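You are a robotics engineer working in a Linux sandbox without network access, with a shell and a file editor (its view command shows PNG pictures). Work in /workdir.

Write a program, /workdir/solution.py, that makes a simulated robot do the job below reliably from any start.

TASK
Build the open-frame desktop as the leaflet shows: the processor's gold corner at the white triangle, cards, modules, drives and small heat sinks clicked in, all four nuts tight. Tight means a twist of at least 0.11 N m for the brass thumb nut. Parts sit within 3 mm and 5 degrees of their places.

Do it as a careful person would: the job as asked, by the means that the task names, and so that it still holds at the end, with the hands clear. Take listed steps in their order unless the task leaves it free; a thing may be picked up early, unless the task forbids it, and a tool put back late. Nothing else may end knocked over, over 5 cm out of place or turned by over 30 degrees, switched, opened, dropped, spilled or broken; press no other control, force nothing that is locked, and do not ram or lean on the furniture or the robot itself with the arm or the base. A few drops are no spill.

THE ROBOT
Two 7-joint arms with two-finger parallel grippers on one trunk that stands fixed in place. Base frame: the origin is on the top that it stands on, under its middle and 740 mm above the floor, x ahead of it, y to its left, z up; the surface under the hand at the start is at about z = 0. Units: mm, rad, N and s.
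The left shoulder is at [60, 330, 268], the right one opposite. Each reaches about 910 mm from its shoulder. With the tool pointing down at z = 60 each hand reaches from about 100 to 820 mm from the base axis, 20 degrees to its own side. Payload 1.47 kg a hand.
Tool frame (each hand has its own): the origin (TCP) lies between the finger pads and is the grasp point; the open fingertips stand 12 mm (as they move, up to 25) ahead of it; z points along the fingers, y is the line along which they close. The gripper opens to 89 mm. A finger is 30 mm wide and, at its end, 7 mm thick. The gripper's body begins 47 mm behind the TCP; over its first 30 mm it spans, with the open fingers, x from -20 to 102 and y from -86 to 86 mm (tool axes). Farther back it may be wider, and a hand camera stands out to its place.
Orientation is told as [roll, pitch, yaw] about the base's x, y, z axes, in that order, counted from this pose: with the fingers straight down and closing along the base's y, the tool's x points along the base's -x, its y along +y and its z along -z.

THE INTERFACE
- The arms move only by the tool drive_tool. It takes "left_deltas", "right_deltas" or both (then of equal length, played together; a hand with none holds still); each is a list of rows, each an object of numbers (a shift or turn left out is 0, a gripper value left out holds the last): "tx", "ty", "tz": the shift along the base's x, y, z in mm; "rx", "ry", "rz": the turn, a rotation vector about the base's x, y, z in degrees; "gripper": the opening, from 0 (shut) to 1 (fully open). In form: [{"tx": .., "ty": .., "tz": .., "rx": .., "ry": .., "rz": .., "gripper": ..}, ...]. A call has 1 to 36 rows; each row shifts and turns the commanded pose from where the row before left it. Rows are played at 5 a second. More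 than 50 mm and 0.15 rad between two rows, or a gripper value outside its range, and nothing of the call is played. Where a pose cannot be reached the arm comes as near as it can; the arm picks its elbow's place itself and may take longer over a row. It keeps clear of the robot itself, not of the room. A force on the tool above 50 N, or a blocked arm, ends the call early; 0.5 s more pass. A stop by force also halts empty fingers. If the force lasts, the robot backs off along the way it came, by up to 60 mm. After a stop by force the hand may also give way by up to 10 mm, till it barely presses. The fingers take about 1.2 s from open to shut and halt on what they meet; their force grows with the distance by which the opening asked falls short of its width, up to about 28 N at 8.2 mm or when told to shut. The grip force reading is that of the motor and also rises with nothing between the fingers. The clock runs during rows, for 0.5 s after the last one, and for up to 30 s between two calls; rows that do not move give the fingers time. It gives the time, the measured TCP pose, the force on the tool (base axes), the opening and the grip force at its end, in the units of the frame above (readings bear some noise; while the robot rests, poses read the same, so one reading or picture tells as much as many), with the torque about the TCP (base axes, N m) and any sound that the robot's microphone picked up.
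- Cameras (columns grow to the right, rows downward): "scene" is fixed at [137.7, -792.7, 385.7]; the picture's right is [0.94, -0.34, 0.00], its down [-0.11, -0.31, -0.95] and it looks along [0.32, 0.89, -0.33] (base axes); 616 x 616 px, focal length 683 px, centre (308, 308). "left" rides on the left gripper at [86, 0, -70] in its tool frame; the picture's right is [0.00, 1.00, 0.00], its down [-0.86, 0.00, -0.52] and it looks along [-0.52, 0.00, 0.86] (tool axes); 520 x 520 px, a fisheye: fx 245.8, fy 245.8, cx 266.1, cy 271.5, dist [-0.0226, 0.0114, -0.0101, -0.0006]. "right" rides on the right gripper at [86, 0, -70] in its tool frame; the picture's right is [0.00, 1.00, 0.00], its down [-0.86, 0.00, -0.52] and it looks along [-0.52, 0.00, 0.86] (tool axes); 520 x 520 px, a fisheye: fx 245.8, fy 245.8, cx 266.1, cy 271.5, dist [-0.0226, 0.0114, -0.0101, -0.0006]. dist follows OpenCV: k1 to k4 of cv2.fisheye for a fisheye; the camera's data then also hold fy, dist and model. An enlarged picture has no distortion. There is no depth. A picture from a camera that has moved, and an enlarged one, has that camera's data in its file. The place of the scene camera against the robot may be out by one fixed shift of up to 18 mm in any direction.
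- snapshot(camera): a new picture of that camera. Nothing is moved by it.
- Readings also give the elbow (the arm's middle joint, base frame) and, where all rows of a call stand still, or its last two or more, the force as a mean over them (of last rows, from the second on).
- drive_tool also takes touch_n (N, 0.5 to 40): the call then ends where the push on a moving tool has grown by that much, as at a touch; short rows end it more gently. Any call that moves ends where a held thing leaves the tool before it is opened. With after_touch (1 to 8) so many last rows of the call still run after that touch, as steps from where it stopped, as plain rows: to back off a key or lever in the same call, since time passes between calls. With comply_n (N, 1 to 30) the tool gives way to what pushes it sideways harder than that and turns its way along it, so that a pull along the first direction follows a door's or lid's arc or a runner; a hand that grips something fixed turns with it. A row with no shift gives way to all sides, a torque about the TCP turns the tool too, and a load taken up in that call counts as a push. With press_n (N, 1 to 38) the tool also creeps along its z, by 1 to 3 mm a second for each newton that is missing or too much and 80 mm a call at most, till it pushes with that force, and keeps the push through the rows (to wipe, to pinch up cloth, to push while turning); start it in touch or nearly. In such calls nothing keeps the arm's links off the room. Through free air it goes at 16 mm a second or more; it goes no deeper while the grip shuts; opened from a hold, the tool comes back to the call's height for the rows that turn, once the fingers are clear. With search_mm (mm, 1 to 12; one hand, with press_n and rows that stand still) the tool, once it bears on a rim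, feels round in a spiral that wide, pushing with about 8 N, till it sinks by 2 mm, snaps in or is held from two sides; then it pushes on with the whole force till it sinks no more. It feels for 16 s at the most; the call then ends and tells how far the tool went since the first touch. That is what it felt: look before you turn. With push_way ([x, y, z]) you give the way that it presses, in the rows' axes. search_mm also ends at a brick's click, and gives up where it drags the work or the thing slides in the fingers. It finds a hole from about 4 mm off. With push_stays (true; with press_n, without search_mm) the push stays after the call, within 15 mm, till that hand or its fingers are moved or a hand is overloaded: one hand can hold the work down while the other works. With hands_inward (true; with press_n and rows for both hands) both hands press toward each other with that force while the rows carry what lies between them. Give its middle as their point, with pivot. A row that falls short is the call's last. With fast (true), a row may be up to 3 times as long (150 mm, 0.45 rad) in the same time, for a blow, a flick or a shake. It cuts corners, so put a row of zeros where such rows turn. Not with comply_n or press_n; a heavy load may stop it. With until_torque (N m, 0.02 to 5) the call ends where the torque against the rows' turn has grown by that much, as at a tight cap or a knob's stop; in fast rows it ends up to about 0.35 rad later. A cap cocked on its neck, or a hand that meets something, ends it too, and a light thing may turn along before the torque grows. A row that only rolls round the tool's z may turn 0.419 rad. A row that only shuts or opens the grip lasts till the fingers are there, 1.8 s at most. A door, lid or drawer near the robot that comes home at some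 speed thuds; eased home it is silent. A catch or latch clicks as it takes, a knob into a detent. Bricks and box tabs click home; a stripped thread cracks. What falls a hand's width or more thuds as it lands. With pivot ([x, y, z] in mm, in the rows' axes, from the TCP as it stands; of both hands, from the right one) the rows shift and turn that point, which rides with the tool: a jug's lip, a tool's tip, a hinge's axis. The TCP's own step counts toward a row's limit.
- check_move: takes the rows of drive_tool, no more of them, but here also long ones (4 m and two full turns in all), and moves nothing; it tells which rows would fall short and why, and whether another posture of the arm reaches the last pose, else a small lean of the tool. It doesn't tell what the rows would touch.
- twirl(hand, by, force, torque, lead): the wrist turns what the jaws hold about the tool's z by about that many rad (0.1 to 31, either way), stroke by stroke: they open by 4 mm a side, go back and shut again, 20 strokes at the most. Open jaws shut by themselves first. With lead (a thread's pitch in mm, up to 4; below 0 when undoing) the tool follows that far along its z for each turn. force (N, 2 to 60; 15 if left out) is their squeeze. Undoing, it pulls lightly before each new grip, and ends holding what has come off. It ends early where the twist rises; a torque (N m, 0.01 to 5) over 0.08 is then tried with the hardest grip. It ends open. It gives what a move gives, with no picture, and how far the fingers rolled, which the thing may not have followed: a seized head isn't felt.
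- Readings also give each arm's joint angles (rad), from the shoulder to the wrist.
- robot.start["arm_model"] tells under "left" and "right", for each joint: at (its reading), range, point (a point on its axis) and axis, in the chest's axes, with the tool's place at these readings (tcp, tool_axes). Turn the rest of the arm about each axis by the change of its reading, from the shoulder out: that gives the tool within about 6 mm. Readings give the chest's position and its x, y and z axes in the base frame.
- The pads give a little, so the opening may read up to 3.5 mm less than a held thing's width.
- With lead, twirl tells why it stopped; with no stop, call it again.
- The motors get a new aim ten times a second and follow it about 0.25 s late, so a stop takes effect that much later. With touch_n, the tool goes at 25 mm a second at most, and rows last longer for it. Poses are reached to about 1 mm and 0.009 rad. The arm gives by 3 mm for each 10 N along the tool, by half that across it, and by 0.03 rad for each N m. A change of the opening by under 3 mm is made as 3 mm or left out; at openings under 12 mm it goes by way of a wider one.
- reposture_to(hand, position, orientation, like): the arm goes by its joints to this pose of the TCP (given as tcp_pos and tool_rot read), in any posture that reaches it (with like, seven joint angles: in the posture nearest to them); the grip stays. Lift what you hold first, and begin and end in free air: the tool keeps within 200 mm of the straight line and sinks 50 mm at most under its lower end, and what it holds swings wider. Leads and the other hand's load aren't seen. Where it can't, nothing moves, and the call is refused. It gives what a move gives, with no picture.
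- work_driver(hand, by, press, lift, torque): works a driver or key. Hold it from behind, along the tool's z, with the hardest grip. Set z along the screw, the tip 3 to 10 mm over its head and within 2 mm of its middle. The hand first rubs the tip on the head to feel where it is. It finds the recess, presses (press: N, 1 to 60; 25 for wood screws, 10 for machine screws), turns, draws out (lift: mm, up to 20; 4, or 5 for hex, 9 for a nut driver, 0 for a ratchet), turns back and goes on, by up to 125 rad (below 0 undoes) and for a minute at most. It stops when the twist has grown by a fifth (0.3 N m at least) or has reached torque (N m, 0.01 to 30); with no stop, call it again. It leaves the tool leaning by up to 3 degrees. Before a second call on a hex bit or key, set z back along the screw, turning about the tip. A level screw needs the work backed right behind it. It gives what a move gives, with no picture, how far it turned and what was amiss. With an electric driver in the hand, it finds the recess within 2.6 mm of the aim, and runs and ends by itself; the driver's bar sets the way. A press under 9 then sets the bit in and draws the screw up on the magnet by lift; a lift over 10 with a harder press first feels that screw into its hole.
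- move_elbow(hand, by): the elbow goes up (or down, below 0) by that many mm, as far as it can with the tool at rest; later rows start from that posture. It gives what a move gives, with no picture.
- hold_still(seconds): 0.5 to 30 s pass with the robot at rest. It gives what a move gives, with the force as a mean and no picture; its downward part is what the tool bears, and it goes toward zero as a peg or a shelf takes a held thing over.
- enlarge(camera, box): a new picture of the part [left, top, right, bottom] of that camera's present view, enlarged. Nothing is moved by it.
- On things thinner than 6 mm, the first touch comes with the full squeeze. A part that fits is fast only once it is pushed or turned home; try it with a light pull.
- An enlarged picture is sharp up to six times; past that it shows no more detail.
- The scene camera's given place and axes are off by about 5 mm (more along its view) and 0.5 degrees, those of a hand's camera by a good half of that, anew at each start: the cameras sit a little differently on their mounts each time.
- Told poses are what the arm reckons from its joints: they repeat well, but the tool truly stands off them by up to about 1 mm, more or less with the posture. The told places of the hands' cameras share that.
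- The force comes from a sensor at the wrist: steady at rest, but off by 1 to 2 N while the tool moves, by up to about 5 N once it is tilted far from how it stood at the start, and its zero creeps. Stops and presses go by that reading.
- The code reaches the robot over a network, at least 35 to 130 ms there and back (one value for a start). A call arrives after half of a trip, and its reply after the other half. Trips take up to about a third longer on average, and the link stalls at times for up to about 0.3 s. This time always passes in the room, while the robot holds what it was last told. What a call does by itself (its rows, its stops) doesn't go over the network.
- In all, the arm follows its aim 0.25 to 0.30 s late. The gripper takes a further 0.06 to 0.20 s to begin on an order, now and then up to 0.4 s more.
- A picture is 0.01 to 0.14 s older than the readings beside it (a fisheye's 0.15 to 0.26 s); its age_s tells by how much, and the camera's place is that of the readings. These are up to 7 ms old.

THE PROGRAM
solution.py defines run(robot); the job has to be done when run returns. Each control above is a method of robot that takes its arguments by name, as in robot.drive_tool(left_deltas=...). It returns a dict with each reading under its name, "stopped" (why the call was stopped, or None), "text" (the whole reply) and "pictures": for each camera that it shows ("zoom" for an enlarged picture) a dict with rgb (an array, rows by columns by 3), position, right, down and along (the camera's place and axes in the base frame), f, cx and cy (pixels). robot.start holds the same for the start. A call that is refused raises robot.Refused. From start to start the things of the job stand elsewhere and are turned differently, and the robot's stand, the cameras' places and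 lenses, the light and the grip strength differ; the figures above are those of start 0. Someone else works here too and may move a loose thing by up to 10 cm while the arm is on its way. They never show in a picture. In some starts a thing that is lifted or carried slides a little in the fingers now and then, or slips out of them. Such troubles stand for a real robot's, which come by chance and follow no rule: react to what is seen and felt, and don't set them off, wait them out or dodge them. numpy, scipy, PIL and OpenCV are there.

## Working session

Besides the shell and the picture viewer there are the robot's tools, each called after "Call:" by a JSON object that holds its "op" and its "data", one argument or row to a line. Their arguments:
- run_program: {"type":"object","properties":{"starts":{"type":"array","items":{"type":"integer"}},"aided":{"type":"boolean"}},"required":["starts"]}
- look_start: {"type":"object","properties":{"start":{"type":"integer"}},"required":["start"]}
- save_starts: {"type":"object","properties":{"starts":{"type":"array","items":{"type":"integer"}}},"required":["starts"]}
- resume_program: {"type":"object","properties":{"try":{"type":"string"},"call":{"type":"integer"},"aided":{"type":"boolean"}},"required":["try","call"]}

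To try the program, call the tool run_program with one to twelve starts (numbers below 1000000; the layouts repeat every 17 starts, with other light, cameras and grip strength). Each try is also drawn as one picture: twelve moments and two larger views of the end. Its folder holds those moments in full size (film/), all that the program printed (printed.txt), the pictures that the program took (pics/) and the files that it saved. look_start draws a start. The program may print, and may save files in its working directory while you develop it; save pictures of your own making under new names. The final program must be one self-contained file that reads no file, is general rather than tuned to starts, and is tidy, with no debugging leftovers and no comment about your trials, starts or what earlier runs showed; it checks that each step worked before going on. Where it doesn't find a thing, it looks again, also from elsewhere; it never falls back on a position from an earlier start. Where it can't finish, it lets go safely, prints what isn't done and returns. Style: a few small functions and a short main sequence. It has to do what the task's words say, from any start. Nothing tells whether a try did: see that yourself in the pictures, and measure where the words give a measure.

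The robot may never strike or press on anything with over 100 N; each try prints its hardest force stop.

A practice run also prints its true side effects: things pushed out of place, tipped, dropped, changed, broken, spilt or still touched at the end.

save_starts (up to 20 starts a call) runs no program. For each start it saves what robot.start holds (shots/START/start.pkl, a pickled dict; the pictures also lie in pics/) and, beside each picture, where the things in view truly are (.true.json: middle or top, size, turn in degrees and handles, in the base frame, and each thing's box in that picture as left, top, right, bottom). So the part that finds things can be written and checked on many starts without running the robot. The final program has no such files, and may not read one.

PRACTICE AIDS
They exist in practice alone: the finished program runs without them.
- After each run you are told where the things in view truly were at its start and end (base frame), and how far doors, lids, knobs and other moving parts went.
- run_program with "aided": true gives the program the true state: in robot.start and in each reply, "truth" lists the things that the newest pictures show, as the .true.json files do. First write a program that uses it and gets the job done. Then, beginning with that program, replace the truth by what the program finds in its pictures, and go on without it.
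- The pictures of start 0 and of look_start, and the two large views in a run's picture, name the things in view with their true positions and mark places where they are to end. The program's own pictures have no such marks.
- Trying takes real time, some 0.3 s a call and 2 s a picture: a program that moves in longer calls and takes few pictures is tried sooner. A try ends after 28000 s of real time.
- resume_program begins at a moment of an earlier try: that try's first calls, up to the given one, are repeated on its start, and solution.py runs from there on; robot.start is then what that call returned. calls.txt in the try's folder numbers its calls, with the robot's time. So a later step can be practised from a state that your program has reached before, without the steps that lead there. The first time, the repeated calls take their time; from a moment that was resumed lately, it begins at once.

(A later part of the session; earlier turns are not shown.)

```bash
cd /workdir; cat src/c_vision.py
```

```text
# ---------------------------------------------------------------- pictures

CAMERA_IN_TOOL = pose((86, 0, -70), -31.1 * DEG * Y) @ pose(turn=np.pi / 2 * Z)
STEPS = np.arange(-14, 15)  # where a picture is read across an expected edge


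def pixels_of(lens, points):
    """Where points, given in a camera's axes, show in its picture."""
    if "dist" in lens:
        off_axis = np.linalg.norm(points[..., :2], axis=-1, keepdims=True)
        angle = np.arctan2(off_axis, points[..., 2:])
        flat = unit(points[..., :2]) * angle * np.polyval(np.r_[lens["dist"][::-1], 1], angle ** 2)
    else:
        flat = points[..., :2] / np.maximum(points[..., 2:], 1e-3)
    return flat * lens["f"] + [lens["cx"] - 0.5, lens["cy"] - 0.5]


def tones(rgb):
    """Two measures of hue and one of brightness."""
    red, green, blue = np.moveaxis(np.log(np.maximum(rgb, 0) + 18), -1, 0)
    return np.stack([red - green, blue - green, (red + green + blue) / 3], -1)


def likeness(rgb, colours):
    """How like the palette's colours the given ones are, from 0 to 1."""
    seen, palette = tones(rgb), PALETTE[colours]
    offset = seen - tones(palette[..., :3] * (rgb.sum(-1) / palette[..., :3].sum(-1))[..., None])
    offset[..., 2] = seen[..., 2] - tones(palette[..., :3])[..., 2]
    return np.exp(-((offset / palette[..., [3, 3, 4]]) ** 2).sum(-1) / 2)


def table_gains(rgb, slack):
    """The gains of red, green and blue that bring the table, where it shows, to its colour."""
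    small = cv2.resize(rgb.astype(np.float32), (52, 52), interpolation=cv2.INTER_AREA).reshape(-1, 3)
    off_hue = np.linalg.norm((tones(small) - tones(PALETTE[0, :3]))[:, :2], axis=1)
    table = small[(off_hue < slack) & (small.min(1) > 35) & (small.max(1) < 250)]
    return 1.1 * PALETTE[0, :3] / np.median(table[table[:, 1] >= np.median(table[:, 1])], 0) if len(table) > 200 else np.ones(3)


def tint_of(rgb):
    """The gains that take a camera's colour cast out, from a picture that shows much of the table."""
    tint = np.ones(3)
    for slack in (0.14, 0.1, 0.07):
        tint = tint * table_gains(rgb * tint, slack)
    return tint / tint[1]


class View:
    """A picture with the pose of its camera and the things that ride with it."""
    novelty = 1.0  # a half-size map of where a thing that is looked for may have come to

    def __init__(self, picture, mount, tint, riders, station):
        self.rgb, self.mount, self.riders = picture["rgb"], mount, riders
        self.station = station  # how to take it again
        self.lens = {key: picture[key] for key in ("f", "cx", "cy", "dist") if key in picture}
        told = pose_of_axes(*(picture[key] for key in ("position", "right", "down", "along")))
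        self.told = pose(told[:3, 3], turn_of(told))
        self.gains = tint * table_gains(self.rgb * tint, 0.08)[1]

    @property
    def camera(self):
        return self.told @ self.mount

    def pixels(self, points):
        return pixels_of(self.lens, placed(inv(self.camera), points))

    def shows(self, points, border=3):
        pixels = self.pixels(points)
        return ((pixels > border) & (pixels < len(self.rgb) - 1 - border)).all(-1)

    def rays(self, pixels):
        flat = (pixels - [self.lens["cx"] - 0.5, self.lens["cy"] - 0.5]) / self.lens["f"]
        if "dist" in self.lens:
            angles = np.linspace(0, 1.5, 100)
            bent = angles * np.polyval(np.r_[self.lens["dist"][::-1], 1], angles ** 2)
            flat = unit(flat) * np.tan(np.interp(np.linalg.norm(flat, axis=1, keepdims=True), bent, angles))
        return turned(self.camera, unit(np.c_[flat, np.ones(len(flat))]))

    def colours(self, pixels, blur=0.7):
        """The balanced colours at a table of pixels."""
        image = cv2.GaussianBlur(self.rgb.astype(np.float32), (0, 0), blur)
        pixels = pixels.astype(np.float32)
        return cv2.remap(image, pixels[..., 0], pixels[..., 1], cv2.INTER_LINEAR, borderMode=cv2.BORDER_REPLICATE) * self.gains

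    def hits(self, rays, things):
        """The depth, colour and normal of what the rays meet first among (shape, pose) pairs."""
        depths, colours, normals = np.full(len(rays), 1e4), np.full(len(rays), -1), np.zeros((len(rays), 3))
        for shape, place in list(things) + self.riders:
            depth, faces = shape.cast(placed(inv(place), self.camera[:3, 3]), rays @ place[:3, :3])
            nearer = depth < depths
            depths[nearer], colours[nearer] = depth[nearer], shape.colours[faces[nearer]]
            normals[nearer] = turned(place, shape.normals[faces[nearer]])
        return depths, colours, normals

    def grid(self, step):
        return np.stack(np.meshgrid(*[np.arange((step - 1) / 2, len(self.rgb), step)] * 2), -1)

    def layers(self, things):
        """Coarse half-size maps of the depth and the colour of the things."""
        grid, size = self.grid(6), (len(self.rgb) // 2,) * 2
        return [cv2.resize(layer.reshape(grid.shape[:2]), size, interpolation=cv2.INTER_NEAREST)
                for layer in self.hits(self.rays(grid.reshape(-1, 2)), things)[:2]]

    def covered(self, things):
        """A half-size map of where the things show."""
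        return cv2.dilate(np.float32(self.layers(things)[1] >= 0), np.ones((5, 5)))

    def changes_since(self, old):
        """A half-size map of how surely each pixel differs from an older view that was taken from the same place."""
        grid, eye = self.grid(2), self.camera[:3, 3]
        rays = self.rays(grid.reshape(-1, 2))
        before = old.pixels(eye - rays * eye[2] / rays[:, 2:]).reshape(grid.shape)
        now, was = (np.log(view.colours(pixels, 1) + 30).astype(np.float32) for view, pixels in ((self, grid), (old, before)))
        flow = cv2.calcOpticalFlowFarneback(*(100 * image.mean(2) for image in (now, was)), None, 0.5, 3, 41, 3, 5, 1.2, 0)
        shifted = cv2.remap(was, np.float32(grid / 2 - 0.25 + flow), None, cv2.INTER_LINEAR, borderMode=cv2.BORDER_REPLICATE)
        excess = np.min([np.linalg.norm(now - np.clip(now, cv2.erode(image, None), cv2.dilate(image, None)), axis=2)
                         for image in (was, shifted)], 0)
        return cv2.dilate(excess ** 4 / (excess ** 4 + 0.1 ** 4), None)

    def sees(self, points, things):
        seen = self.shows(points)
        sight = points[seen] - self.camera[:3, 3]
        seen[seen] = self.hits(unit(sight), things)[0] > np.linalg.norm(sight, axis=1) - 0.3
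        return seen


@dataclass
class Trace:
    """Points on the edges that a view should show, and the edges that its picture has across each of them."""
    points: np.ndarray
    across: np.ndarray  # in pixels per step
    weights: np.ndarray
    places: np.ndarray  # in steps
    strengths: np.ndarray


def trace(view, shape, place, others, grain, limit):
    """Reads the picture across the shape's edges, in steps of about grain mm."""
    things = [(shape, place)] + others
    points, along = placed(place, shape.edges[0]), turned(place, shape.edges[1])
    chosen = RNG.permutation(np.flatnonzero(view.shows(points)))[:3 * limit]
    chosen = chosen[view.sees(points[chosen], things)]
    points, along = points[chosen], along[chosen]
    pixels = view.pixels(points)
    tangents = view.pixels(points + 0.01 * along) - pixels
    scale = view.lens["f"] / np.linalg.norm(placed(place, shape.middle) - view.camera[:3, 3])
    weights = np.minimum(1, np.linalg.norm(tangents, axis=1) * 100 / scale)
    tangents = unit(tangents)
    across = tangents[:, ::-1] * [1, -1]
    (depth_a, colour_a, normal_a), (depth_b, colour_b, normal_b) = (
        view.hits(view.rays(pixels + side * across), things) for side in (-0.8, 0.8))
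    crease, jump = (normal_a * normal_b).sum(1) < 0.8, np.abs(depth_a - depth_b) > 4
    weights *= np.where(colour_a != colour_b, 1, 0.4 * (crease | jump))
    kept = np.flatnonzero(weights > 0.1)[:limit]
    if len(kept) == 0:
        return None
    step = max(0.6, grain * scale)
    line = pixels[kept, None] + step * STEPS[:, None] * across[kept, None]
    rgb = view.colours(np.vstack([line + 1.5 * step * k * tangents[kept, None] for k in (-1, 0, 1)]), 0.8 * step)
    rgb = rgb.reshape(3, len(kept), -1, 3).mean(0)
    slope = np.linalg.norm(np.gradient(rgb, axis=1), axis=2)
    before, here, after = slope[:, 1:-3], slope[:, 2:-2], slope[:, 3:-1]
    places = STEPS[2:-2] + np.clip((after - before) / (2 * np.maximum(2 * here - before - after, 1e-6)), -0.5, 0.5)
    contrast = np.linalg.norm(rgb[:, 4:] - rgb[:, :-4], axis=2) / (25 + (rgb[:, 4:] + rgb[:, :-4]).mean(2) / 2)
    strengths = (here >= before) * (here > after) * contrast ** 2 / (contrast ** 2 + 0.2 ** 2)
    for colour, side in ((colour_a[kept, None], rgb[:, :-4]), (colour_b[kept, None], rgb[:, 4:])):
        strengths *= np.where(colour < 0, 1, 0.45 + 0.55 * likeness(side, colour) ** 0.25)
    lighter = tones(PALETTE[colour_b, :3])[:, 2] - tones(PALETTE[colour_a, :3])[:, 2]
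    marking = (~crease & ~jump & (np.abs(lighter) > 0.45))[kept, None]
    strengths[marking & (lighter[kept, None] * (rgb[:, 4:] - rgb[:, :-4]).sum(2) < 0)] *= 0.2
    return Trace(points[kept], across[kept] / step, weights[kept], places, strengths)


def align(rates, traces, offset, tries):
    """The change, in standard deviations, that lays the traces' points on edges; and the share that then lies on one."""
    weights, places, strengths = (np.concatenate([getattr(t, key) for t in traces]) for key in ("weights", "places", "strengths"))
    change = np.zeros(rates.shape[1])
    nearness = strengths @ np.exp(-np.subtract.outer(STEPS[2:-2], STEPS) ** 2 / 3) / (1 + strengths.sum(1, keepdims=True) / 8)
    reach = np.minimum(1, 5 / np.sqrt((rates ** 2).mean(0) + 1e-9))
    for width in (1, 0.5, 0.3, 0.15) if tries else ():
        changes = change + width * reach * RNG.normal(size=(tries, len(change))) * (np.arange(tries) > 0)[:, None]
        steps = np.clip(np.rint(changes @ rates.T), STEPS[0], STEPS[-1]).astype(int) - STEPS[0]
        scores = nearness[np.arange(len(weights)), steps] @ weights / weights.sum()
        change = changes[np.argmax(scores - 0.002 * ((changes + offset) ** 2).sum(1))]
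    for width in (2, 1.6, 1.3, 1.1, 1, 1, 1, 1):
        pull = strengths * np.exp(-((places - (rates @ change)[:, None]) / width) ** 2 / 2)
        trust = weights * pull.sum(1) / (pull.sum(1) + 0.25) * min(1, 100 / weights.sum())
        aims = (pull * places).sum(1) / (pull.sum(1) + 1e-9)
        change = np.linalg.solve(rates.T * trust @ rates + np.eye(len(change)), rates.T @ (trust * aims) - offset)
    return change, weights @ np.minimum(1, 1.6 * pull.sum(1)) / weights.sum()


def colour_match(shape, place, views, others):
    """The share of the shape's visible surface that has its colour in the views."""
    points, faces = (values[:500] for values in shape.skin)
    points, match, total = placed(place, points), 0, 1e-9
    for view in views:
        seen = view.sees(points, [(shape, place)] + others)
        if seen.any():
            facing = np.abs((turned(place, shape.normals[faces[seen]]) * unit(points[seen] - view.camera[:3, 3])).sum(1))
            match += facing @ likeness(view.colours(view.pixels(points[seen])[None])[0], shape.colours[faces[seen]]) ** 0.25
            total += facing.sum()
    return match / total


def fit(shape, guess, views, spread, others=(), axes=np.eye(4), mount_spread=np.zeros(6), finest=0.0, stretch=0.0):
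    """Lays the shape's edges on those in the views. Gives its pose and how well it fits, from 0 to 1.

    spread tells how far the guess may be out, along and about the given axes, and stretch how far its size may be, as a share.
    Each view may be a little out too; with a mount_spread the mount that the views share is corrected in place.
    """
    others, basis = list(others), np.kron(np.eye(2), axes[:3, :3]) * spread
    centred, mount = guess @ pose(shape.middle), views[0].mount.copy()
    slack = 0.0015 if len(views) > 1 else 0
    views = [copy.copy(view) for view in views]
    told = [view.told for view in views]
    zooms = [stretch * placed(inv(view.camera), centred[:3, 3]) for view in views]

    def arranged(state):
        if np.any(mount_spread):
            views[0].mount[:] = mount @ nudged(np.eye(4), state[6:12] * mount_spread)
        for view, was, zoom, slip in zip(views, told, zooms, state[12:].reshape(-1, 3)):
            view.told = was @ pose(slip[2] * zoom, np.r_[slip[:2] * slack, 0])
        return nudged(centred, basis @ state[:6]) @ pose(-shape.middle)

    state, support = np.zeros(12 + 3 * len(views)), 0
    grain = (np.max(spread[:3]) + np.max(spread[3:]) * shape.radius / 2 + np.max(mount_spread)) / 6
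    pixel = min(np.linalg.norm(centred[:3, 3] - view.camera[:3, 3]) / view.lens["f"] for view in views)
    finest = max(finest, 0.6 * pixel, 0.12)
    grains = np.geomspace(max(grain, finest), finest, 2 + int(np.log2(max(grain / finest, 1))))
    for grain in grains:
        place, traces, rates = arranged(state), [], []
        for k, view in enumerate(views):
            found = trace(view, shape, place, others, grain, 250 if grain > finest else 700)
            if found is not None:
                local = placed(inv(view.camera), found.points)
                slopes = np.stack([pixels_of(view.lens, local + 0.01 * axis) - pixels_of(view.lens, local) for axis in np.eye(3)], 1)
                slopes = 100 * (slopes * found.across[:, None]).sum(2)
                outer, of_camera = turned(view.camera, slopes), -np.c_[slopes, np.cross(local, slopes)]
                rate = np.zeros((len(local), len(state)))
                rate[:, :6] = np.c_[outer, np.cross(found.points - placed(place, shape.middle), outer)] @ basis
                rate[:, 6:12] = of_camera * mount_spread
                rate[:, 12 + 3 * k:15 + 3 * k] = np.c_[of_camera[:, 3:5] * slack, of_camera[:, :3] @ zooms[k]]
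                traces.append(found)
                rates.append(rate)
        if sum(found.weights.sum() for found in traces) < 8:
            return guess, 0.0
        change, support = align(np.vstack(rates), traces, state, 300 if grain > finest else 0)
        state += change
    place = arranged(state)
    return place, support * colour_match(shape, place, views, others)


def refit(fitted, guess, spread, wide, rivals=()):
    """A fit within spread of the guess, unless one within wide of it, or of a rival guess, is far better."""
    near = best = fitted(guess, spread)
    for starts, gain in (([guess], 1.3), (rivals, 1.7)):
        if len(starts):
            far = fitted(best_of(fitted(start, wide) for start in starts)[0], spread)
            best = best_of([best, far]) if far[1] > gain * max(near[1], 0.12) + 0.03 else best
    return best


def clue_maps(view, shape, known, under):
    """Half-size maps of how much each pixel speaks for the ground, for each of the shape's colours and, last, for an edge."""
    rgb = cv2.pyrDown(view.rgb).astype(np.float32) * view.gains
    (depth, taken), (ground_depth, ground) = view.layers(known), view.layers(under)
    taken, ground = (taken >= 0) & (depth <= ground_depth), ground.clip(0)
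    slope = np.linalg.norm(np.concatenate(np.gradient(np.log(rgb + 40), axis=(0, 1)), 2), axis=2)
    bare = np.maximum(likeness(rgb, 0), likeness(rgb, ground)) ** 0.4 / (1 + (cv2.blur(slope, (3, 3)) / 0.12) ** 4)
    maps = np.zeros((len(PALETTE) + 1,) + rgb.shape[:2], np.float32)
    for colour in set(shape.colours):
        like = likeness(rgb, colour) ** 0.5
        maps[colour] = np.clip(np.log((like + 0.02) / (like.mean() + 0.05)), -1.5, 1.5) + 0.5 - bare
        maps[colour][cv2.dilate(np.uint8(ground == colour), np.ones((3, 3))) > 0] *= 0.3
    edges = slope ** 2 / (slope ** 2 + 0.15 ** 2)
    maps[-1] = cv2.GaussianBlur(edges, (0, 0), 1) - 0.5 * cv2.GaussianBlur(edges, (0, 0), 6)
    maps = np.minimum(maps, maps * view.novelty)
    maps[0] = np.maximum(bare, 1 - view.novelty) - 0.8
    taken[[0, -1]] = taken[:, [0, -1]] = True
    maps[:, taken] = 0
    return maps


def clue_points(shape, rest):
    """Points on the faces that show in a rest, on the ground round it and on the edges; their normals, and their maps."""
    def open_above(points):
        above = placed(inv(rest), 1e4 * Z)
        return shape.cast(above, unit(points - above))[0] > np.linalg.norm(points - above, axis=1) - 1

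    (points, faces), edges = shape.skin, RNG.permutation(shape.edges[0])[:400]
    odds = open_above(points + 2 * shape.normals[faces]) * (0.25 + turned(rest, shape.normals[faces])[:, 2].clip(0))
    odds /= np.sqrt(np.bincount(shape.colours[faces], odds) + 1)[shape.colours[faces]]
    shown, edges = RNG.choice(len(faces), 110, p=odds / odds.sum()), edges[open_above(edges)][:60]
    corners, outward = placed(rest, shape.corners), ring(0, 1, 32)
    sides = ConvexHull(corners[:, :2] - corners[:, :2].mean(0)).equations
    rates = outward[:, :2] @ sides[:, :2].T / (6 - sides[:, 2])
    halo = np.r_[corners[:, :2].mean(0), corners[:, 2].min()] + outward / rates.max(1)[:, None]
    facing = unit(np.c_[sides[rates.argmax(1), :2], np.full(32, 0.2)])
    return (np.vstack([points[shown], placed(inv(rest), halo), edges]).astype(np.float32),
            np.vstack([shape.normals[faces[shown]], turned(inv(rest), facing)]),
            np.r_[shape.colours[faces[shown]], np.zeros(32, int), np.full(len(edges), -1)])


def clue_scores(shape, points, normals, layers, places, views, maps):
    """A quick, rough measure of how well the shape fits the views at each of many places."""
    scores, counts = np.zeros(len(places)), np.zeros(len(places))
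    for view, layer_maps in zip(views, maps):
        shown = view.shows(placed(places, shape.middle), 20)
        in_camera = (inv(view.camera) @ places[shown]).astype(np.float32)
        pixels = np.clip(pixels_of(view.lens, placed(in_camera, points)) / 2 + 0.5, 0, layer_maps.shape[1] - 1).astype(int)
        clues = layer_maps[layers, pixels[..., 1], pixels[..., 0]]
        sight = np.einsum("nji,nj->ni", in_camera[:, :3, :3], unit(in_camera[:, :3, 3]))
        facing = np.maximum(0, -sight @ normals.T)
        for group, weight in ((np.flatnonzero(layers > 0), 1), (np.flatnonzero(layers == 0), 2)):
            scores[shown] += weight * (clues[:, group] * facing[:, group]).sum(1) / (facing[:, group].sum(1) + len(group) / 40)
        scores[shown] += 3 * clues[:, layers < 0].mean(1)
        counts += shown
    return scores / (counts + 0.1)


def freshness(shape, places, views):
    """For each place, how much of the shape's edges would lie where the views that show it best have changed."""
    shares = np.full((len(views) + 1,) + places.shape[:-2], 0.15)
    points = placed(places, shape.edges[0][::1 + len(shape.edges[0]) // 80])
    for k, view in enumerate(views):
        columns, rows = np.moveaxis(np.clip(view.pixels(points) / 2, 0, len(view.novelty) - 1).astype(int), -1, 0)
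        shares[k] = (view.novelty[rows, columns] * view.shows(points)).mean(-1)
    return np.sort(shares, 0)[-2:].mean(0)


def likely_spots(shape, layers, views, maps, height, around, radius, count):
    """Many spots near around, most of them where the views show the shape's colours and edges at the height for that spot."""
    shares = np.r_[np.bincount(layers[layers > 0], minlength=len(PALETTE)) / (layers > 0).sum(), 2]
    spots = RNG.uniform(-radius, radius, (5 * count, 2)) + around[:2]
    spots, odds = np.c_[spots, height(spots)], np.full(len(spots), 1e-6)
    for view, layer_maps in zip(views, maps):
        size = 1 + shape.radius * view.lens["f"] / view.camera[2, 3] / 6
        likely = cv2.GaussianBlur(np.maximum(np.tensordot(shares, np.maximum(layer_maps, -0.3), 1), 0), (0, 0), size)
        shown = view.shows(spots)
        columns, rows = (view.pixels(spots[shown]) / 2).astype(int).T
        odds[shown] = np.maximum(odds[shown], likely[rows, columns] ** 2)
    return spots[RNG.choice(len(spots), count, p=odds / odds.sum()), :2]


def relief_of(things, around, radius):
    """A function that gives the height of the things over points near around."""
    steps, eye = np.arange(-radius, radius, 3.0), np.r_[around[:2], 1e5]
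    sight = np.stack(np.meshgrid(steps, steps, -eye[2], indexing="ij"), -1).reshape(-1, 3)
    depths = np.min([shape.cast(placed(inv(place), eye), unit(sight) @ place[:3, :3])[0] for shape, place in things], 0)
    heights = np.maximum(0, np.linalg.norm(sight, axis=1) - depths).reshape(len(steps), -1)

    def relief(points):
        cells = np.clip((points[..., :2] - around[:2] + radius) / 3 + 0.5, 0, len(steps) - 1).astype(int)
        return heights[cells[..., 0], cells[..., 1]]
    return relief


def settled(shape, place, relief):
    """The nearest pose in which the shape lies level on one of its sides, on what is under it."""
    corners = np.vstack([rings.reshape(-1, 3) for rings in massive(shape.solids)])
    sides = ConvexHull(corners).equations
    normals, heights = turned(place, sides[:, :3]), -sides @ np.r_[shape.skin[0].mean(0), 1]
    down = normals[np.argmin(heights + 1e3 * np.maximum(0, 0.95 + normals[:, 2]))]
    place = nudged(place @ pose(shape.middle), np.r_[0, 0, 0, np.cross(Z, down)]) @ pose(-shape.middle)
    feet = placed(place, corners)
    return raised(place, np.median(relief(feet)) - feet[:, 2].min())


def flat(points):
    return np.zeros(points.shape[:-1])


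class Hunt:
    """The search for a shape near around. The known things hide what lies behind them; it may lie on those under it."""

    def __init__(self, shape, views, around, radius, known=(), under=(), relief=flat, credit=lambda places: 1):
        self.shape, self.views, self.around, self.radius, self.others = shape, views, around, radius, [*known, *under]
        self.relief, self.credit = relief, credit
        self.maps = [clue_maps(view, shape, known, under) for view in views]
        hull = shape.corners[ConvexHull(shape.corners).vertices]
        self.feet = hull if relief is flat else np.vstack([hull, shape.skin[0][:50]])

    def hopes(self, rest, lean, floors, spin):
        """Rough (place, score) pairs for the shape lying about in a rest, between floors above the relief."""
        shape, count = self.shape, int(np.clip(100 * self.radius, 9000, 24000))
        points, normals, layers = clue_points(shape, rest)
        middle = points[layers != 0].mean(0)

        def places_of(states):
            places = pose(states[:, :3] * [1, 1, 0], states[:, 3:] * [1, 1, 0]) @ pose(turn=states[:, 3:] * Z) @ rest @ pose(-middle)
            feet = placed(places, self.feet)
            places[:, 2, 3] += np.maximum((self.relief(feet) - feet[..., 2]).max(1) + np.clip(states[:, 2], *floors), -feet[..., 2].min(1))
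            return places

        height = np.mean(floors) - turned(rest, self.feet - middle)[:, 2].min()
        states = np.c_[likely_spots(shape, layers, self.views, self.maps, lambda spots: self.relief(spots) + height, self.around, self.radius, count),
                       RNG.uniform((floors[0], -lean / 2, -lean / 2, -spin), (floors[1], lean / 2, lean / 2, spin), (count, 4))]
        jitter = np.array([shape.radius / 8, shape.radius / 8, np.ptp(floors) / 2, *[min(lean / 2, 0.3)] * 2, spin / 16])
        for keep in (80, 50, 30, 20, 14, 10, 7):
            scores = clue_scores(shape, points, normals, layers, places_of(states), self.views, self.maps)
            best = peaks(states, scores, max(shape.radius / 3, self.radius / 40), 2 * keep)
            scores = scores[best] + self.credit(places_of(states[best])) - 1
            order = np.argsort(-scores)[:keep]
            scores, best = scores[order], states[best[order]]
            states = np.repeat(best, 50, 0)
            states += jitter * RNG.normal(size=states.shape) * RNG.random((len(states), 1)) * (np.arange(len(states)) % 50 > 0)[:, None]
            jitter *= 0.75
        return list(zip(places_of(best), scores))

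    def fitted(self, place, spread):
        """The fit from a place. Its quality counts less where little of the shape would show."""
        views = showing(self.views, placed(place, self.shape.middle))
        place, quality = fit(self.shape, place, views, np.array(spread), self.others, finest=0.35)
        shown = np.mean([view.sees(placed(place, self.shape.skin[0][:100]), self.others).mean() for view in views])
        return place, quality * self.credit(place) * min(1, shown / 0.6)

    def finds(self, rests, leans=(0,), floors=(0, 0), spin=np.pi):
        """(Pose, quality) pairs for the shape lying about in the rests, the best first."""
        spread = np.array([2.5, 2.5, 0.3 + np.ptp(floors) / 4, *[0.003 + min(max(leans) / 3, 0.12)] * 2, 0.06])
        hopes = [self.hopes(rest, lean, floors, spin) for rest in rests for lean in leans]
        further = sorted((hope for kind in hopes for hope in kind[1:]), key=lambda hope: -hope[1])
        finds = [self.fitted(place, spread) for place, _ in [kind[0] for kind in hopes] + further[:8]]
        for wider in (5, 3, 4, 2):
            finds.append(self.fitted(best_of(finds)[0], spread * [wider, wider, 1, 1, 1, wider ** 0.5]))
        return sorted(finds, key=lambda found: -found[1])


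def peaks(states, scores, apart, count):
    """The best states that differ in place or turn."""
    best, scores = [], scores.copy()
    while len(best) < count and scores.max() > -99:
        best.append(scores.argmax())
        offsets = states - states[best[-1]]
        scores[(np.hypot(*offsets.T[:2]) < apart) & (np.cos(offsets[:, 5]) > 0.85)] = -99
    return np.array(best)


def best_of(finds):
    return max(finds, key=lambda found: found[1])


def showing(views, point):
    """The few views that show a point best."""
    ranked = sorted(views, key=lambda view: np.abs(view.pixels(point) - len(view.rgb) / 2).max())
    return ranked[:1] + [view for view in ranked[1:3] if view.shows(point, 20)]


def table_edge(views, axis, start):
    """How far beyond start the table's blue reaches along the base's x or y."""
    along, across = np.meshgrid(np.arange(start, 860.0), np.arange(250, 680, 5) if axis else np.arange(-350, 650, 8))
    points = np.stack([across, along, 0 * along] if axis else [along, across, 0 * along], -1)
    blue = np.zeros(along.shape, bool)
    for view in views:
        rgb = view.colours(view.pixels(points))
        blue |= view.shows(points) & (likeness(rgb * 122 / (rgb[..., 1:2] + 1), 0) > 0.05) & (rgb[..., 2] > 50)
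    share = np.convolve(blue.mean(0), np.ones(5) / 5, "same")
    drop = share[:-45] - np.lib.stride_tricks.sliding_window_view(share[6:], 40).max(1)
    return along[0, np.argmax(drop) + 3]
```

```bash
cd /workdir; ls runs/023_start51 runs/023_start51/pics | head -60; cat off.py; cat ov.py; sed -n '/LEAFLET/p' src/f_models.py
```

```text
runs/023_start51:
calls.txt
dev.txt
film
film.png
pics
printed.txt
solution.py
start.pkl

runs/023_start51/pics:
000_left.json
000_left.png
000_right.json
000_right.png
000_scene.json
000_scene.png
005_zoom.json
005_zoom.png
009_zoom.json
009_zoom.png
012_zoom.json
012_zoom.png
017_zoom.json
017_zoom.png
027_zoom.json
027_zoom.png
030_zoom.json
030_zoom.png
034_zoom.json
034_zoom.png
038_zoom.json
038_zoom.png
045_zoom.json
045_zoom.png
049_zoom.json
049_zoom.png
052_zoom.json
052_zoom.png
056_zoom.json
056_zoom.png
059_zoom.json
059_zoom.png
063_zoom.json
063_zoom.png
067_zoom.json
067_zoom.png
070_zoom.json
070_zoom.png
074_zoom.json
074_zoom.png
080_zoom.json
080_zoom.png
084_zoom.json
084_zoom.png
087_zoom.json
087_zoom.png
091_zoom.json
091_zoom.png
094_zoom.json
"""offline benches: live(run) from a try's pictures, old(s) from the stored layouts"""
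from dev import *
import os,types,functools
from core import *
import core as C
def truth(s):
    T={}
    for f in glob.glob(f'/workdir/shots/{s%17}/pics/*.true.json'):
        for t in json.load(open(f))['things']: T[t['name'],tuple(t['centre'])]=t
    for t in data(s%17)['truth'].values(): T[t['name'],tuple(t['centre'])]=t
    return list(T.values())
def err(T,p,place): return min([np.linalg.norm(placed(place,p.shape.middle)-t['centre']) for t in T if t['name'].endswith(p.name)] or [-1])
def bench_of(st): return Bench(types.SimpleNamespace(start=st))
def live(run,first=8,last=27):
    b=bench_of(pickle.load(open(f'/workdir/runs/{run}/start.pkl','rb'))); s=pickle.load(open(f'/workdir/runs/{run}/state_survey.pkl','rb'))
    b.set_walls(*s['walls'])
    for a,(m,g,_,_) in zip(b.arms,s['arms']): a.mount[:]=m
    for t,(n,l,k,d) in zip([b.frame,b.leaflet,*b.racks],s['things']): t.local=l
    calls=[l.split() for l in open(f'/workdir/runs/{run}/dev.txt') if ' repos ' in l]; V=[]
    for f in sorted(glob.glob(f'/workdir/runs/{run}/pics/*zoom*.png')):
        n=int(os.path.basename(f).split('_')[0])
        if n>s['n']: continue
        side=[c[3] for c in calls if int(c[0])<n][-1]; a=b.arms[side=='r']; V.append((n,View(load(f),a.mount,a.gains))); a.gains=V[-1][1].gains
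    return b,[v for n,v in sorted(V,key=lambda x:x[0])][first:last]
def old(s):
    M=mounts(); D=data(s); b=bench_of(pickle.load(open(f'/workdir/shots/{s}/start.pkl','rb'))); L=pickle.load(open(f'/workdir/data/lay{s}.pkl','rb'))
    for t,p in zip([b.frame,b.leaflet,*b.racks],L): t.put(p)
    V=[View(r[1],M[s,r[0]].copy(),riders=[(hand_shape(89),r[3])]) for r in D['survey']]
    b.set_walls(table_edge(V,0,b.leaflet.place[0,3]+120),table_edge(V,1,b.left-40)+6)
    return b,V
_sh={}
def shp(sol):
    k=pickle.dumps([r.round(2).tolist() for c,r in sol[:3]]+[len(sol)])
    if k not in _sh: _sh[k]=Shape([(c.replace('metal','steel'),r) for c,r in sol])
    return _sh[k]
def unpack(d):
    v=View.__new__(View); v.rgb=cv2.imdecode(d['jpg'],1); v.lens=d['lens']; v.told=d['told']; v.mount=d['mount']; v.gains=d['gains']; v.riders=[(shp(s),p) for s,p in d['riders']]; return v
def surveyed(s,racks=True):
    run=glob.glob(f'/workdir/runs/01[67]_start{s%17+17}')[0]
    b=bench_of(pickle.load(open(f'{run}/start.pkl','rb'))); st=pickle.load(open(f'{run}/state_survey.pkl','rb')); b.set_walls(*st['walls'])
    for a,(m,g,_,_) in zip(b.arms,st['arms']): a.mount[:]=m
    for t,(n,l,k,d) in zip([b.frame,b.leaflet,*(b.racks if racks else [])],st['things']): t.local=l
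    return b,rebalance(b,[unpack(d) for d in pickle.load(open(f'{run}/views.pkl','rb'))])
def mosaic(V,x0=-50,x1=720,y0=-520,y1=740,s=1.,z=0):
    U,W=np.meshgrid(np.arange(y1,y0,-1/s),np.arange(x1,x0,-1/s)); P=np.stack([W,U,0*U+z],-1); best=np.full(U.shape,1e9); out=np.zeros(U.shape+(3,))
    for v in V:
        px=v.pixels(P); c=np.linalg.norm((P-v.camera[:3,3])[...,:2],axis=-1)+1e6*~v.shows(P)+3e5*(px[...,1]>v.lens['cy']+.42*v.lens['f']); m=(c<best)&(c<1e6); out[m]=v.colours(px)[m]; best[m]=c[m]
    return out.clip(0,255).astype(np.uint8)
def rebalance(b,V):
    for v in V:
        a=min(b.arms,key=lambda a:np.abs(a.mount-v.mount).max()); v.gains=a.tint*table_gains(v.rgb*a.tint,.08)[1]
    return V
@functools.lru_cache()
def bench_at(run,tag='survey'):
    b=bench_of(pickle.load(open(f'/workdir/runs/{run}/start.pkl','rb'))); s=pickle.load(open(f'/workdir/runs/{run}/state_{tag}.pkl','rb'))
    things=[b.frame,b.leaflet,*b.racks,*b.parts]; bases=things+list(b.arms); b.set_walls(*s['walls']); b.unknown=Boxes(*s['unknown'])
    for a,(m,*_) in zip(b.arms,s['arms']): a.mount[:]=m
    for t,(n,l,k,done) in zip(things,s['things']): t.local=l; t.base=None if k is None else bases[k]
    return b
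def stored(run,k,who=None):
    t=[x for x in open(f'/workdir/runs/{run}/dev.txt').read().split('=====')[1:] if x.split()[0]==str(k)][0]; out=[]
    for w,n in re.findall(r'fit (\w+) #(\d+)',t):
        if who and w not in who: continue
        d=pickle.load(open(f'/workdir/runs/{run}/ov/{int(n):04d}_{w}.pkl','rb')); d['views']=rebalance(bench_at(run),[unpack(v) for v in d['views']]); d['others']=[(shp(s),p) for s,p in d['others']]; d['who']=w; d['n']=int(n); out.append(d)
    return out
def crop(v,S,T,size=260,g=.8,ov=False):
    u=v.pixels(placed(T,S.corners)); c=(u.max(0)+u.min(0))/2; h=int(min(260,np.ptp(u,axis=0).max()*.58))
    im=cv2.getRectSubPix(overlay(v,[(S,T)],g=g) if ov else gam((v.rgb*v.gains).clip(0,255),g),(2*h,2*h),tuple(c.tolist())); return cv2.resize(im,(size,size),interpolation=cv2.INTER_AREA)
"""ov.py COLS run:part:who[:k] ... or run:n,n ; SIZE env"""
import sys,glob,cv2,re,os
from util import *
ims=[]; S=int(os.environ.get('S',390))
for a in sys.argv[2:]:
    run,*rest=a.split(':')
    if len(rest)==1: ns=rest[0].split(',')
    else:
        t=[x for x in open(f'runs/{run}/dev.txt').read().split('=====')[1:] if x.split()[0]==rest[0]][0]; al=re.findall(r'fit (\w+) #(\d+)',t)
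        ns=[al[int(k)][1] for k in rest[1].split(',')]
    for n in ns:
        f=glob.glob(f'runs/{run}/ov/{int(n):04d}_*.jpg')[0]; im=cv2.resize(cv2.imread(f)[:,:,::-1],(S,S),interpolation=cv2.INTER_AREA); cv2.putText(im,run.split('_')[1][5:]+' '+f.split('/')[-1][:-4],(3,14),0,.5,(255,255,0)); ims.append(im)
save('v/a.png',tile(ims,int(sys.argv[1])))
#<LEAFLET
LEAFLET = [prism("white", [(0, 0), (262, 150), (0, 150)], -212, 212, 1)]
LEAFLET_BODY = Boxes.of([(0, 80, -215, 215, -40, 302, 6)]).at(pose(turn=np.arctan2(150, 262) * Y))
```

```bash
cd /workdir; python3 lg.py 023_start52 0 -v | head -120
```

```text
## 023_start52
 0 processor
STATE 0 call 88 real 682
search processor r22 q0.47 at [441.9,-81.0,18.5] up [0.0,0.0,1.0] err [0.9,-2.0,-1.5] (0.5s)
choose processor right [(30.6,[0.0,0.0,27.0],[0.0,0.0,-1.0],1.5)] (0.1s)
  96 t191 drive r 1x{gripper: 0.43} {} -> [327.3,-12.3,143.2] F [-0.2,-0.1,-0.3] g 38.4 
  fit take #99 q0.52 d [-1.14,1.09,0.03] [0.0,0.0,-0.1] f1482 err [-0.3,-0.9,-1.5]
  100 t196 drive r 2x{tx: -1.17,ty: 1.2,tz: -19.97,rx: -0.04,ry: -0.01,rz: -0.12} {} -> [440.8,-80.1,88.1] F [-0.2,-0.1,0.0] g 38.4 
  101 t199 drive r 12x{ty: 0.1,tz: -46.2} {touch_n: 5} -> [441.2,-80.0,41.7] F [0.0,0.1,-0.1] g 38.4 
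  102 t200 drive r 1x{gripper: 0.0} {} -> [441.6,-79.8,43.3] F [-0.4,-0.3,3.5] g 34.4 
  103 t202 drive r 5x{tx: 0.88,ty: 0.13,tz: 23.92,rx: 0.23,ry: -0.1,rz: -0.07} {touch_n: np.float64(8.143901578180468)} -> [441.8,-79.7,66.3] F [0.0,0.2,-0.3] g 34.4 
  104 t203 drive r 3x{tz: 38.0} {} -> [441.8,-80.3,104.1] F [-0.1,-0.2,-0.4] g 34.4 
  fit check_hold #106 q0.32 d [0.12,-1.25,0.32] [-1.0,0.0,1.0] f917 err [0.3,-0.6,-0.6]
choose processor right [(35.4,[2.0,0.0,26.0],[-0.02,0.0,-1.0],0.0)] (0.0s)
  fit check_hold #110 q0.32 d [-0.13,-0.12,0.21] [-0.1,-0.2,-0.4] f916 err [-0.4,0.2,-1.2]
  fit check_frame #112 q0.27 d [-0.14,0.57,0.41] [0.0,0.1,0.0] f524 err 
  113 t214 drive r 7x{tx: -0.03,ty: 0.38,tz: -31.42,rx: 0.14,ry: -0.06,rz: -0.41} {touch_n: 4} -> [403.8,247.8,63.0] F [0.1,-0.2,-0.5] g 34.4 
  fit check_hold #115 q0.29 d [-0.04,0.18,0.6] [-0.2,-0.3,0.0] f927 err [-0.1,-0.6,-1.0]
  fit check_frame #117 q0.24 d [0.17,-0.24,-0.11] [0.1,-0.1,0.0] f460 err 
  118 t219 drive r 3x{tx: 0.03,ty: -0.18,tz: -4.46,rx: 0.27,ry: -0.42,rz: -0.01} {touch_n: 4} -> [404.8,248.0,58.8] F [0.1,0.0,-0.3] g 34.4 
HEIGHT feel [-0.9,0.8,7.0]
  119 t221 drive r 7x{tz: -15.03} {touch_n: 4} -> [404.7,248.3,53.9] F [-0.2,-0.2,0.9] g 34.4 {'stopped': ' touch'}
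HEIGHT feel [-1.1,0.7,2.1]
  120 t233 drive r 5x{} {press_n: 10,push_way: [0,0,-1],search_mm: 2.5} -> [404.9,248.7,54.5] F [-0.5,-0.3,0.3] g 30.7 {'stopped': ' it sank and bears again,or is held from two sides; th','t
     TEXT right joints allow a turn about the tool's z of: [2.269,-4.538] | the right tool went since the first touch: [-0.1,0.6,0.5] | head pan,tilt: [0.311,1.148] | stopped in row 5 (right hand
HEIGHT feel [-1.9,0.8,2.8]
  121 t234 drive r 5x{tz: -10.76} {touch_n: 4} -> [404.9,249.0,54.4] F [-0.4,0.2,0.1] g 30.7 {'stopped': ' touch'}
HEIGHT feel [-2.2,0.8,2.7]
  122 t238 drive r 20x{} {press_n: 12,push_way: [0,0,-1],pivot: [-0.773864412950843,0.06434019295139137,-25.404068310007506]} -> [405.0,250.7,53.8] F [-1.9,-0.2,10.1] g 30.7 
HEIGHT feel [-4.1,1.0,2.1]
  123 t240 drive r 5x{tz: -10.08} {touch_n: 4} -> [404.7,250.1,54.0] F [-0.7,0.9,0.4] g 30.7 {'stopped': ' touch'}
HEIGHT feel [-3.5,0.7,2.3]
  124 t244 drive r 20x{} {press_n: 12,push_way: [0,0,-1],pivot: [-0.5738644129508543,-1.035659807048603,-25.004068310007508]} -> [405.1,250.9,53.9] F [-4.6,-3.2,12.7] g 30.7 
HEIGHT feel [-4.2,1.0,2.2]
  125 t245 drive r 5x{tz: -10.17} {touch_n: 4} -> [406.4,250.1,54.7] F [0.1,0.0,1.9] g 0.0 {'stopped': ' touch'}
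SAY processor: the processor slipped out of the fingers
  158 t289 drive r 1x{gripper: 1.0} {} -> [146.2,-162.5,311.0] F [-0.1,0.1,0.0] g 88.8 
follow frame [0.3,0.5,-0.1,0.0,0.0,0.1]
follow parts rack [-0.2,0.2,0.3,0.0,0.0,0.0]
follow card rack [-0.5,1.1,0.3,0.0,0.0,0.0]
STATE s175 call 175 real 859
  truth [(175,[404.0,250.0,28.0],0)]
search processor r600 q0.43 at [404.0,249.8,26.1] up [0.0,0.0,1.0] err [0.0,-0.2,-1.9] (55.5s)
STATE s185 call 185 real 944
  truth [(185,[404.0,250.0,28.0],0)]
search processor r22 q0.52 at [404.3,249.8,26.5] up [0.0,-0.01,1.0] err [0.3,-0.2,-1.5] (35.5s)
choose processor right [(30.6,[0.0,0.0,27.0],[0.0,0.0,-1.0],1.9)] (0.1s)
  187 t370 drive r 1x{gripper: 0.43} {} -> [307.2,-330.0,620.8] F [-0.3,0.1,-0.1] g 38.1 
  fit take #191 q0.42 d [-0.81,-0.93,0.37] [-0.4,-0.8,0.2] f1480 err [-0.5,-1.1,-1.2]
  192 t377 drive r 2x{tx: -1.92,ty: -0.42,tz: -19.63,rx: -0.4,ry: -0.76,rz: 0.16} {} -> [403.5,249.8,96.5] F [-0.1,0.1,0.0] g 38.1 
  193 t381 drive r 12x{tx: 0.17,ty: -0.25,tz: -46.2} {touch_n: 5} -> [403.4,249.9,52.9] F [-0.3,0.0,0.8] g 38.4 {'stopped': ' touch'}
  194 t382 drive r 1x{tz: 0.5} {} -> [403.4,249.9,52.9] F [-0.2,0.3,0.3] g 38.4 
  195 t383 drive r 1x{gripper: 0.48} {} -> [403.4,249.9,52.7] F [-0.2,0.1,-0.2] g 42.4 
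  196 t384 drive r 4x{tx: -0.26,ty: 0.13,tz: 64.3} {} -> [402.4,249.5,118.1] F [0.0,0.1,-0.1] g 42.4 
take TROUBLE the fingers missed the processor
SAY processor: the fingers missed the processor
  228 t425 drive r 1x{gripper: 1.0} {} -> [146.1,-163.2,310.9] F [0.0,0.1,0.0] g 88.8 
follow frame [0.0,0.0,-0.1,0.0,0.0,0.0]
follow parts rack [0.2,-0.1,0.2,0.0,0.0,0.0]
follow card rack [-0.3,0.3,0.2,0.0,0.0,0.0]
STATE s245 call 245 real 1064
  truth [(245,[404.0,250.0,28.0],0)]
search processor r600 q0.28 at [404.1,249.7,26.2] up [0.0,0.0,1.0] err [0.1,-0.3,-1.8] (64.0s)
STATE s255 call 255 real 1157
  truth [(255,[404.0,250.0,28.0],0)]
search processor r22 q0.60 at [404.3,250.1,26.3] up [0.0,-0.01,1.0] err [0.3,0.1,-1.7] (34.0s)
choose processor left [(30.6,[0.0,0.0,27.0],[0.0,0.0,-1.0],2.0)] (0.1s)
  256 t498 drive l 1x{gripper: 0.43} {} -> [421.6,168.5,187.8] F [0.3,-0.2,-0.8] g 38.4 
  fit take #259 q0.43 d [-0.18,-0.18,-0.11] [0.3,0.1,0.2] f1478 err [0.1,0.0,-1.8]
  260 t502 drive l 2x{tx: -0.19,ty: -0.59,tz: -20.11,rx: 0.28,ry: 0.12,rz: 0.17} {} -> [403.9,250.1,94.9] F [0.3,-0.3,-1.1] g 38.4 
  261 t505 drive l 12x{tx: -0.46,ty: 0.06,tz: -46.2} {touch_n: 5} -> [404.6,250.0,53.0] F [0.0,-0.3,0.3] g 38.4 {'stopped': ' touch'}
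  262 t506 drive l 1x{tx: 0.0,tz: 0.5} {} -> [404.8,250.0,53.0] F [0.4,-0.2,-0.4] g 38.4 
  263 t507 drive l 1x{gripper: 0.48} {} -> [404.5,250.0,54.1] F [0.1,-0.2,-1.0] g 42.4 
  264 t509 drive l 4x{tx: 0.48,ty: 0.13,tz: 65.6,rx: -0.11} {} -> [405.2,250.0,120.0] F [0.4,-0.3,-0.8] g 42.4 
take TROUBLE the fingers missed the processor
SAY processor: the fingers missed the processor
  266 t512 drive l 1x{gripper: 1.0} {} -> [139.8,479.6,304.6] F [0.1,-0.2,-0.6] g 88.8 
follow frame [0.0,0.1,0.0,0.0,0.0,0.0]
follow parts rack [-0.1,0.0,0.1,0.0,0.0,0.0]
follow card rack [0.2,0.1,0.1,0.0,0.0,0.0]
STATE s311 call 311 real 1267
  truth [(311,[404.0,250.0,28.0],0)]
search processor r600 q0.18 at [404.0,249.7,26.1] up [0.0,0.0,1.0] err [0.0,-0.3,-1.9] (54.2s)
STATE s321 call 321 real 1348
  truth [(321,[404.0,250.0,28.0],0)]
search processor r22 q0.58 at [404.1,249.9,26.3] up [0.0,-0.01,1.0] err [0.1,-0.1,-1.7] (19.6s)
choose processor left [(30.6,[0.0,0.0,27.0],[0.0,0.0,-1.0],2.6)] (0.0s)
  322 t618 drive l 1x{gripper: 0.43} {} -> [444.8,254.0,203.1] F [0.0,-0.5,-0.9] g 38.4 
  fit take #325 q0.49 d [0.01,0.32,-0.01] [-1.0,-0.8,0.3] f1478 err [0.1,0.2,-1.7]
  326 t622 drive l 2x{tx: -1.07,ty: 1.45,tz: -20.02,rx: -0.99,ry: -0.78,rz: 0.3} {} -> [403.0,251.6,95.5] F [0.2,-0.2,-0.7] g 38.4 
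  327 t625 drive l 12x{tx: 0.33,ty: -0.92,tz: -46.19} {touch_n: 5} -> [403.0,250.7,52.8] F [-0.5,-0.2,-0.1] g 38.4 {'stopped': ' touch'}
  328 t626 drive l 1x{tx: -0.0,ty: 0.01,tz: 0.5} {} -> [403.1,250.7,52.8] F [-0.4,-0.2,-0.4] g 38.4 
  329 t628 drive l 1x{gripper: 0.48} {} -> [403.1,250.8,52.8] F [-0.1,-0.2,-0.9] g 42.4 
  330 t629 drive l 4x{tx: -0.48,ty: 1.33,tz: 64.49} {} -> [402.4,251.7,118.0] F [0.2,-0.6,-0.7] g 42.4 
take TROUBLE the fingers missed the processor
SAY processor: the fingers missed the processor
  332 t634 drive l 1x{gripper: 1.0} {} -> [139.7,478.7,304.9] F [0.1,-0.4,-0.9] g 88.8 
follow frame [-0.1,-0.1,-0.1,0.0,0.0,0.0]
follow parts rack [0.1,-0.1,0.1,0.0,0.0,0.0]
follow card rack [0.0,-0.3,0.1,0.0,0.0,0.0]
STATE s377 call 377 real 1425
  truth [(377,[404.0,250.0,28.0],0)]
search processor r600 q0.24 at [412.9,282.3,22.8] up [-0.26,-0.08,-0.96] err [8.9,32.3,-5.2] (31.9s)
STATE s387 call 387 real 1481
  truth [(387,[404.0,250.0,28.0],0)]
search processor r22 q0.60 at [404.1,249.6,26.3] up [0.0,0.0,1.0] err [0.1,-0.4,-1.7] (23.9s)
choose processor right [(30.6,[0.0,0.0,27.0],[0.0,0.0,-1.0],2.5)] (0.0s)
  389 t739 drive r 1x{gripper: 0.43} {} -> [307.3,-330.1,620.8] F [-0.1,0.0,-0.3] g 38.7 
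  fit take #393 q0.50 d [-0.03,-0.7,-0.21] [-0.6,-0.3,0.0] f1482 err [0.0,-1.1,-1.9]
  394 t748 drive r 2x{tx: -0.44,tz: -20.21,rx: -0.55,ry: -0.32,rz: -0.01} {} -> [404.0,249.2,95.5] F [0.5,0.1,-0.3] g 38.7 
  395 t751 drive r 12x{tx: 0.22,ty: -0.36,tz: -46.2} {touch_n: 5} -> [403.7,249.6,53.2] F [-0.1,-0.7,1.4] g 38.4 {'stopped': ' touch'}
  396 t752 drive r 1x{tz: 0.5} {} -> [403.7,249.7,53.2] F [0.3,0.0,0.3] g 38.7 
  397 t753 drive r 1x{gripper: 0.48} {} -> [403.6,249.7,53.1] F [0.1,0.1,-0.1] g 42.9 
  398 t755 drive r 4x{tx: -0.29,ty: 0.42,tz: 64.4,rz: -0.29} {} -> [403.2,249.7,116.7] F [-0.1,0.1,-1.0] g 42.9 
take TROUBLE the fingers missed the processor
SAY processor: the fingers missed the processor
  430 t798 drive r 1x{gripper: 1.0} {} -> [146.3,-162.2,310.7] F [0.1,0.0,-0.2] g 88.8 
follow frame [0.1,0.0,0.0,0.0,0.0,0.0]
follow parts rack [-0.1,0.1,0.1,0.0,0.0,0.0]
follow card rack [0.3,0.0,0.1,0.0,0.0,0.0]Exception ignored on flushing sys.stdout:
BrokenPipeError: [Errno 32] Broken pipe
```

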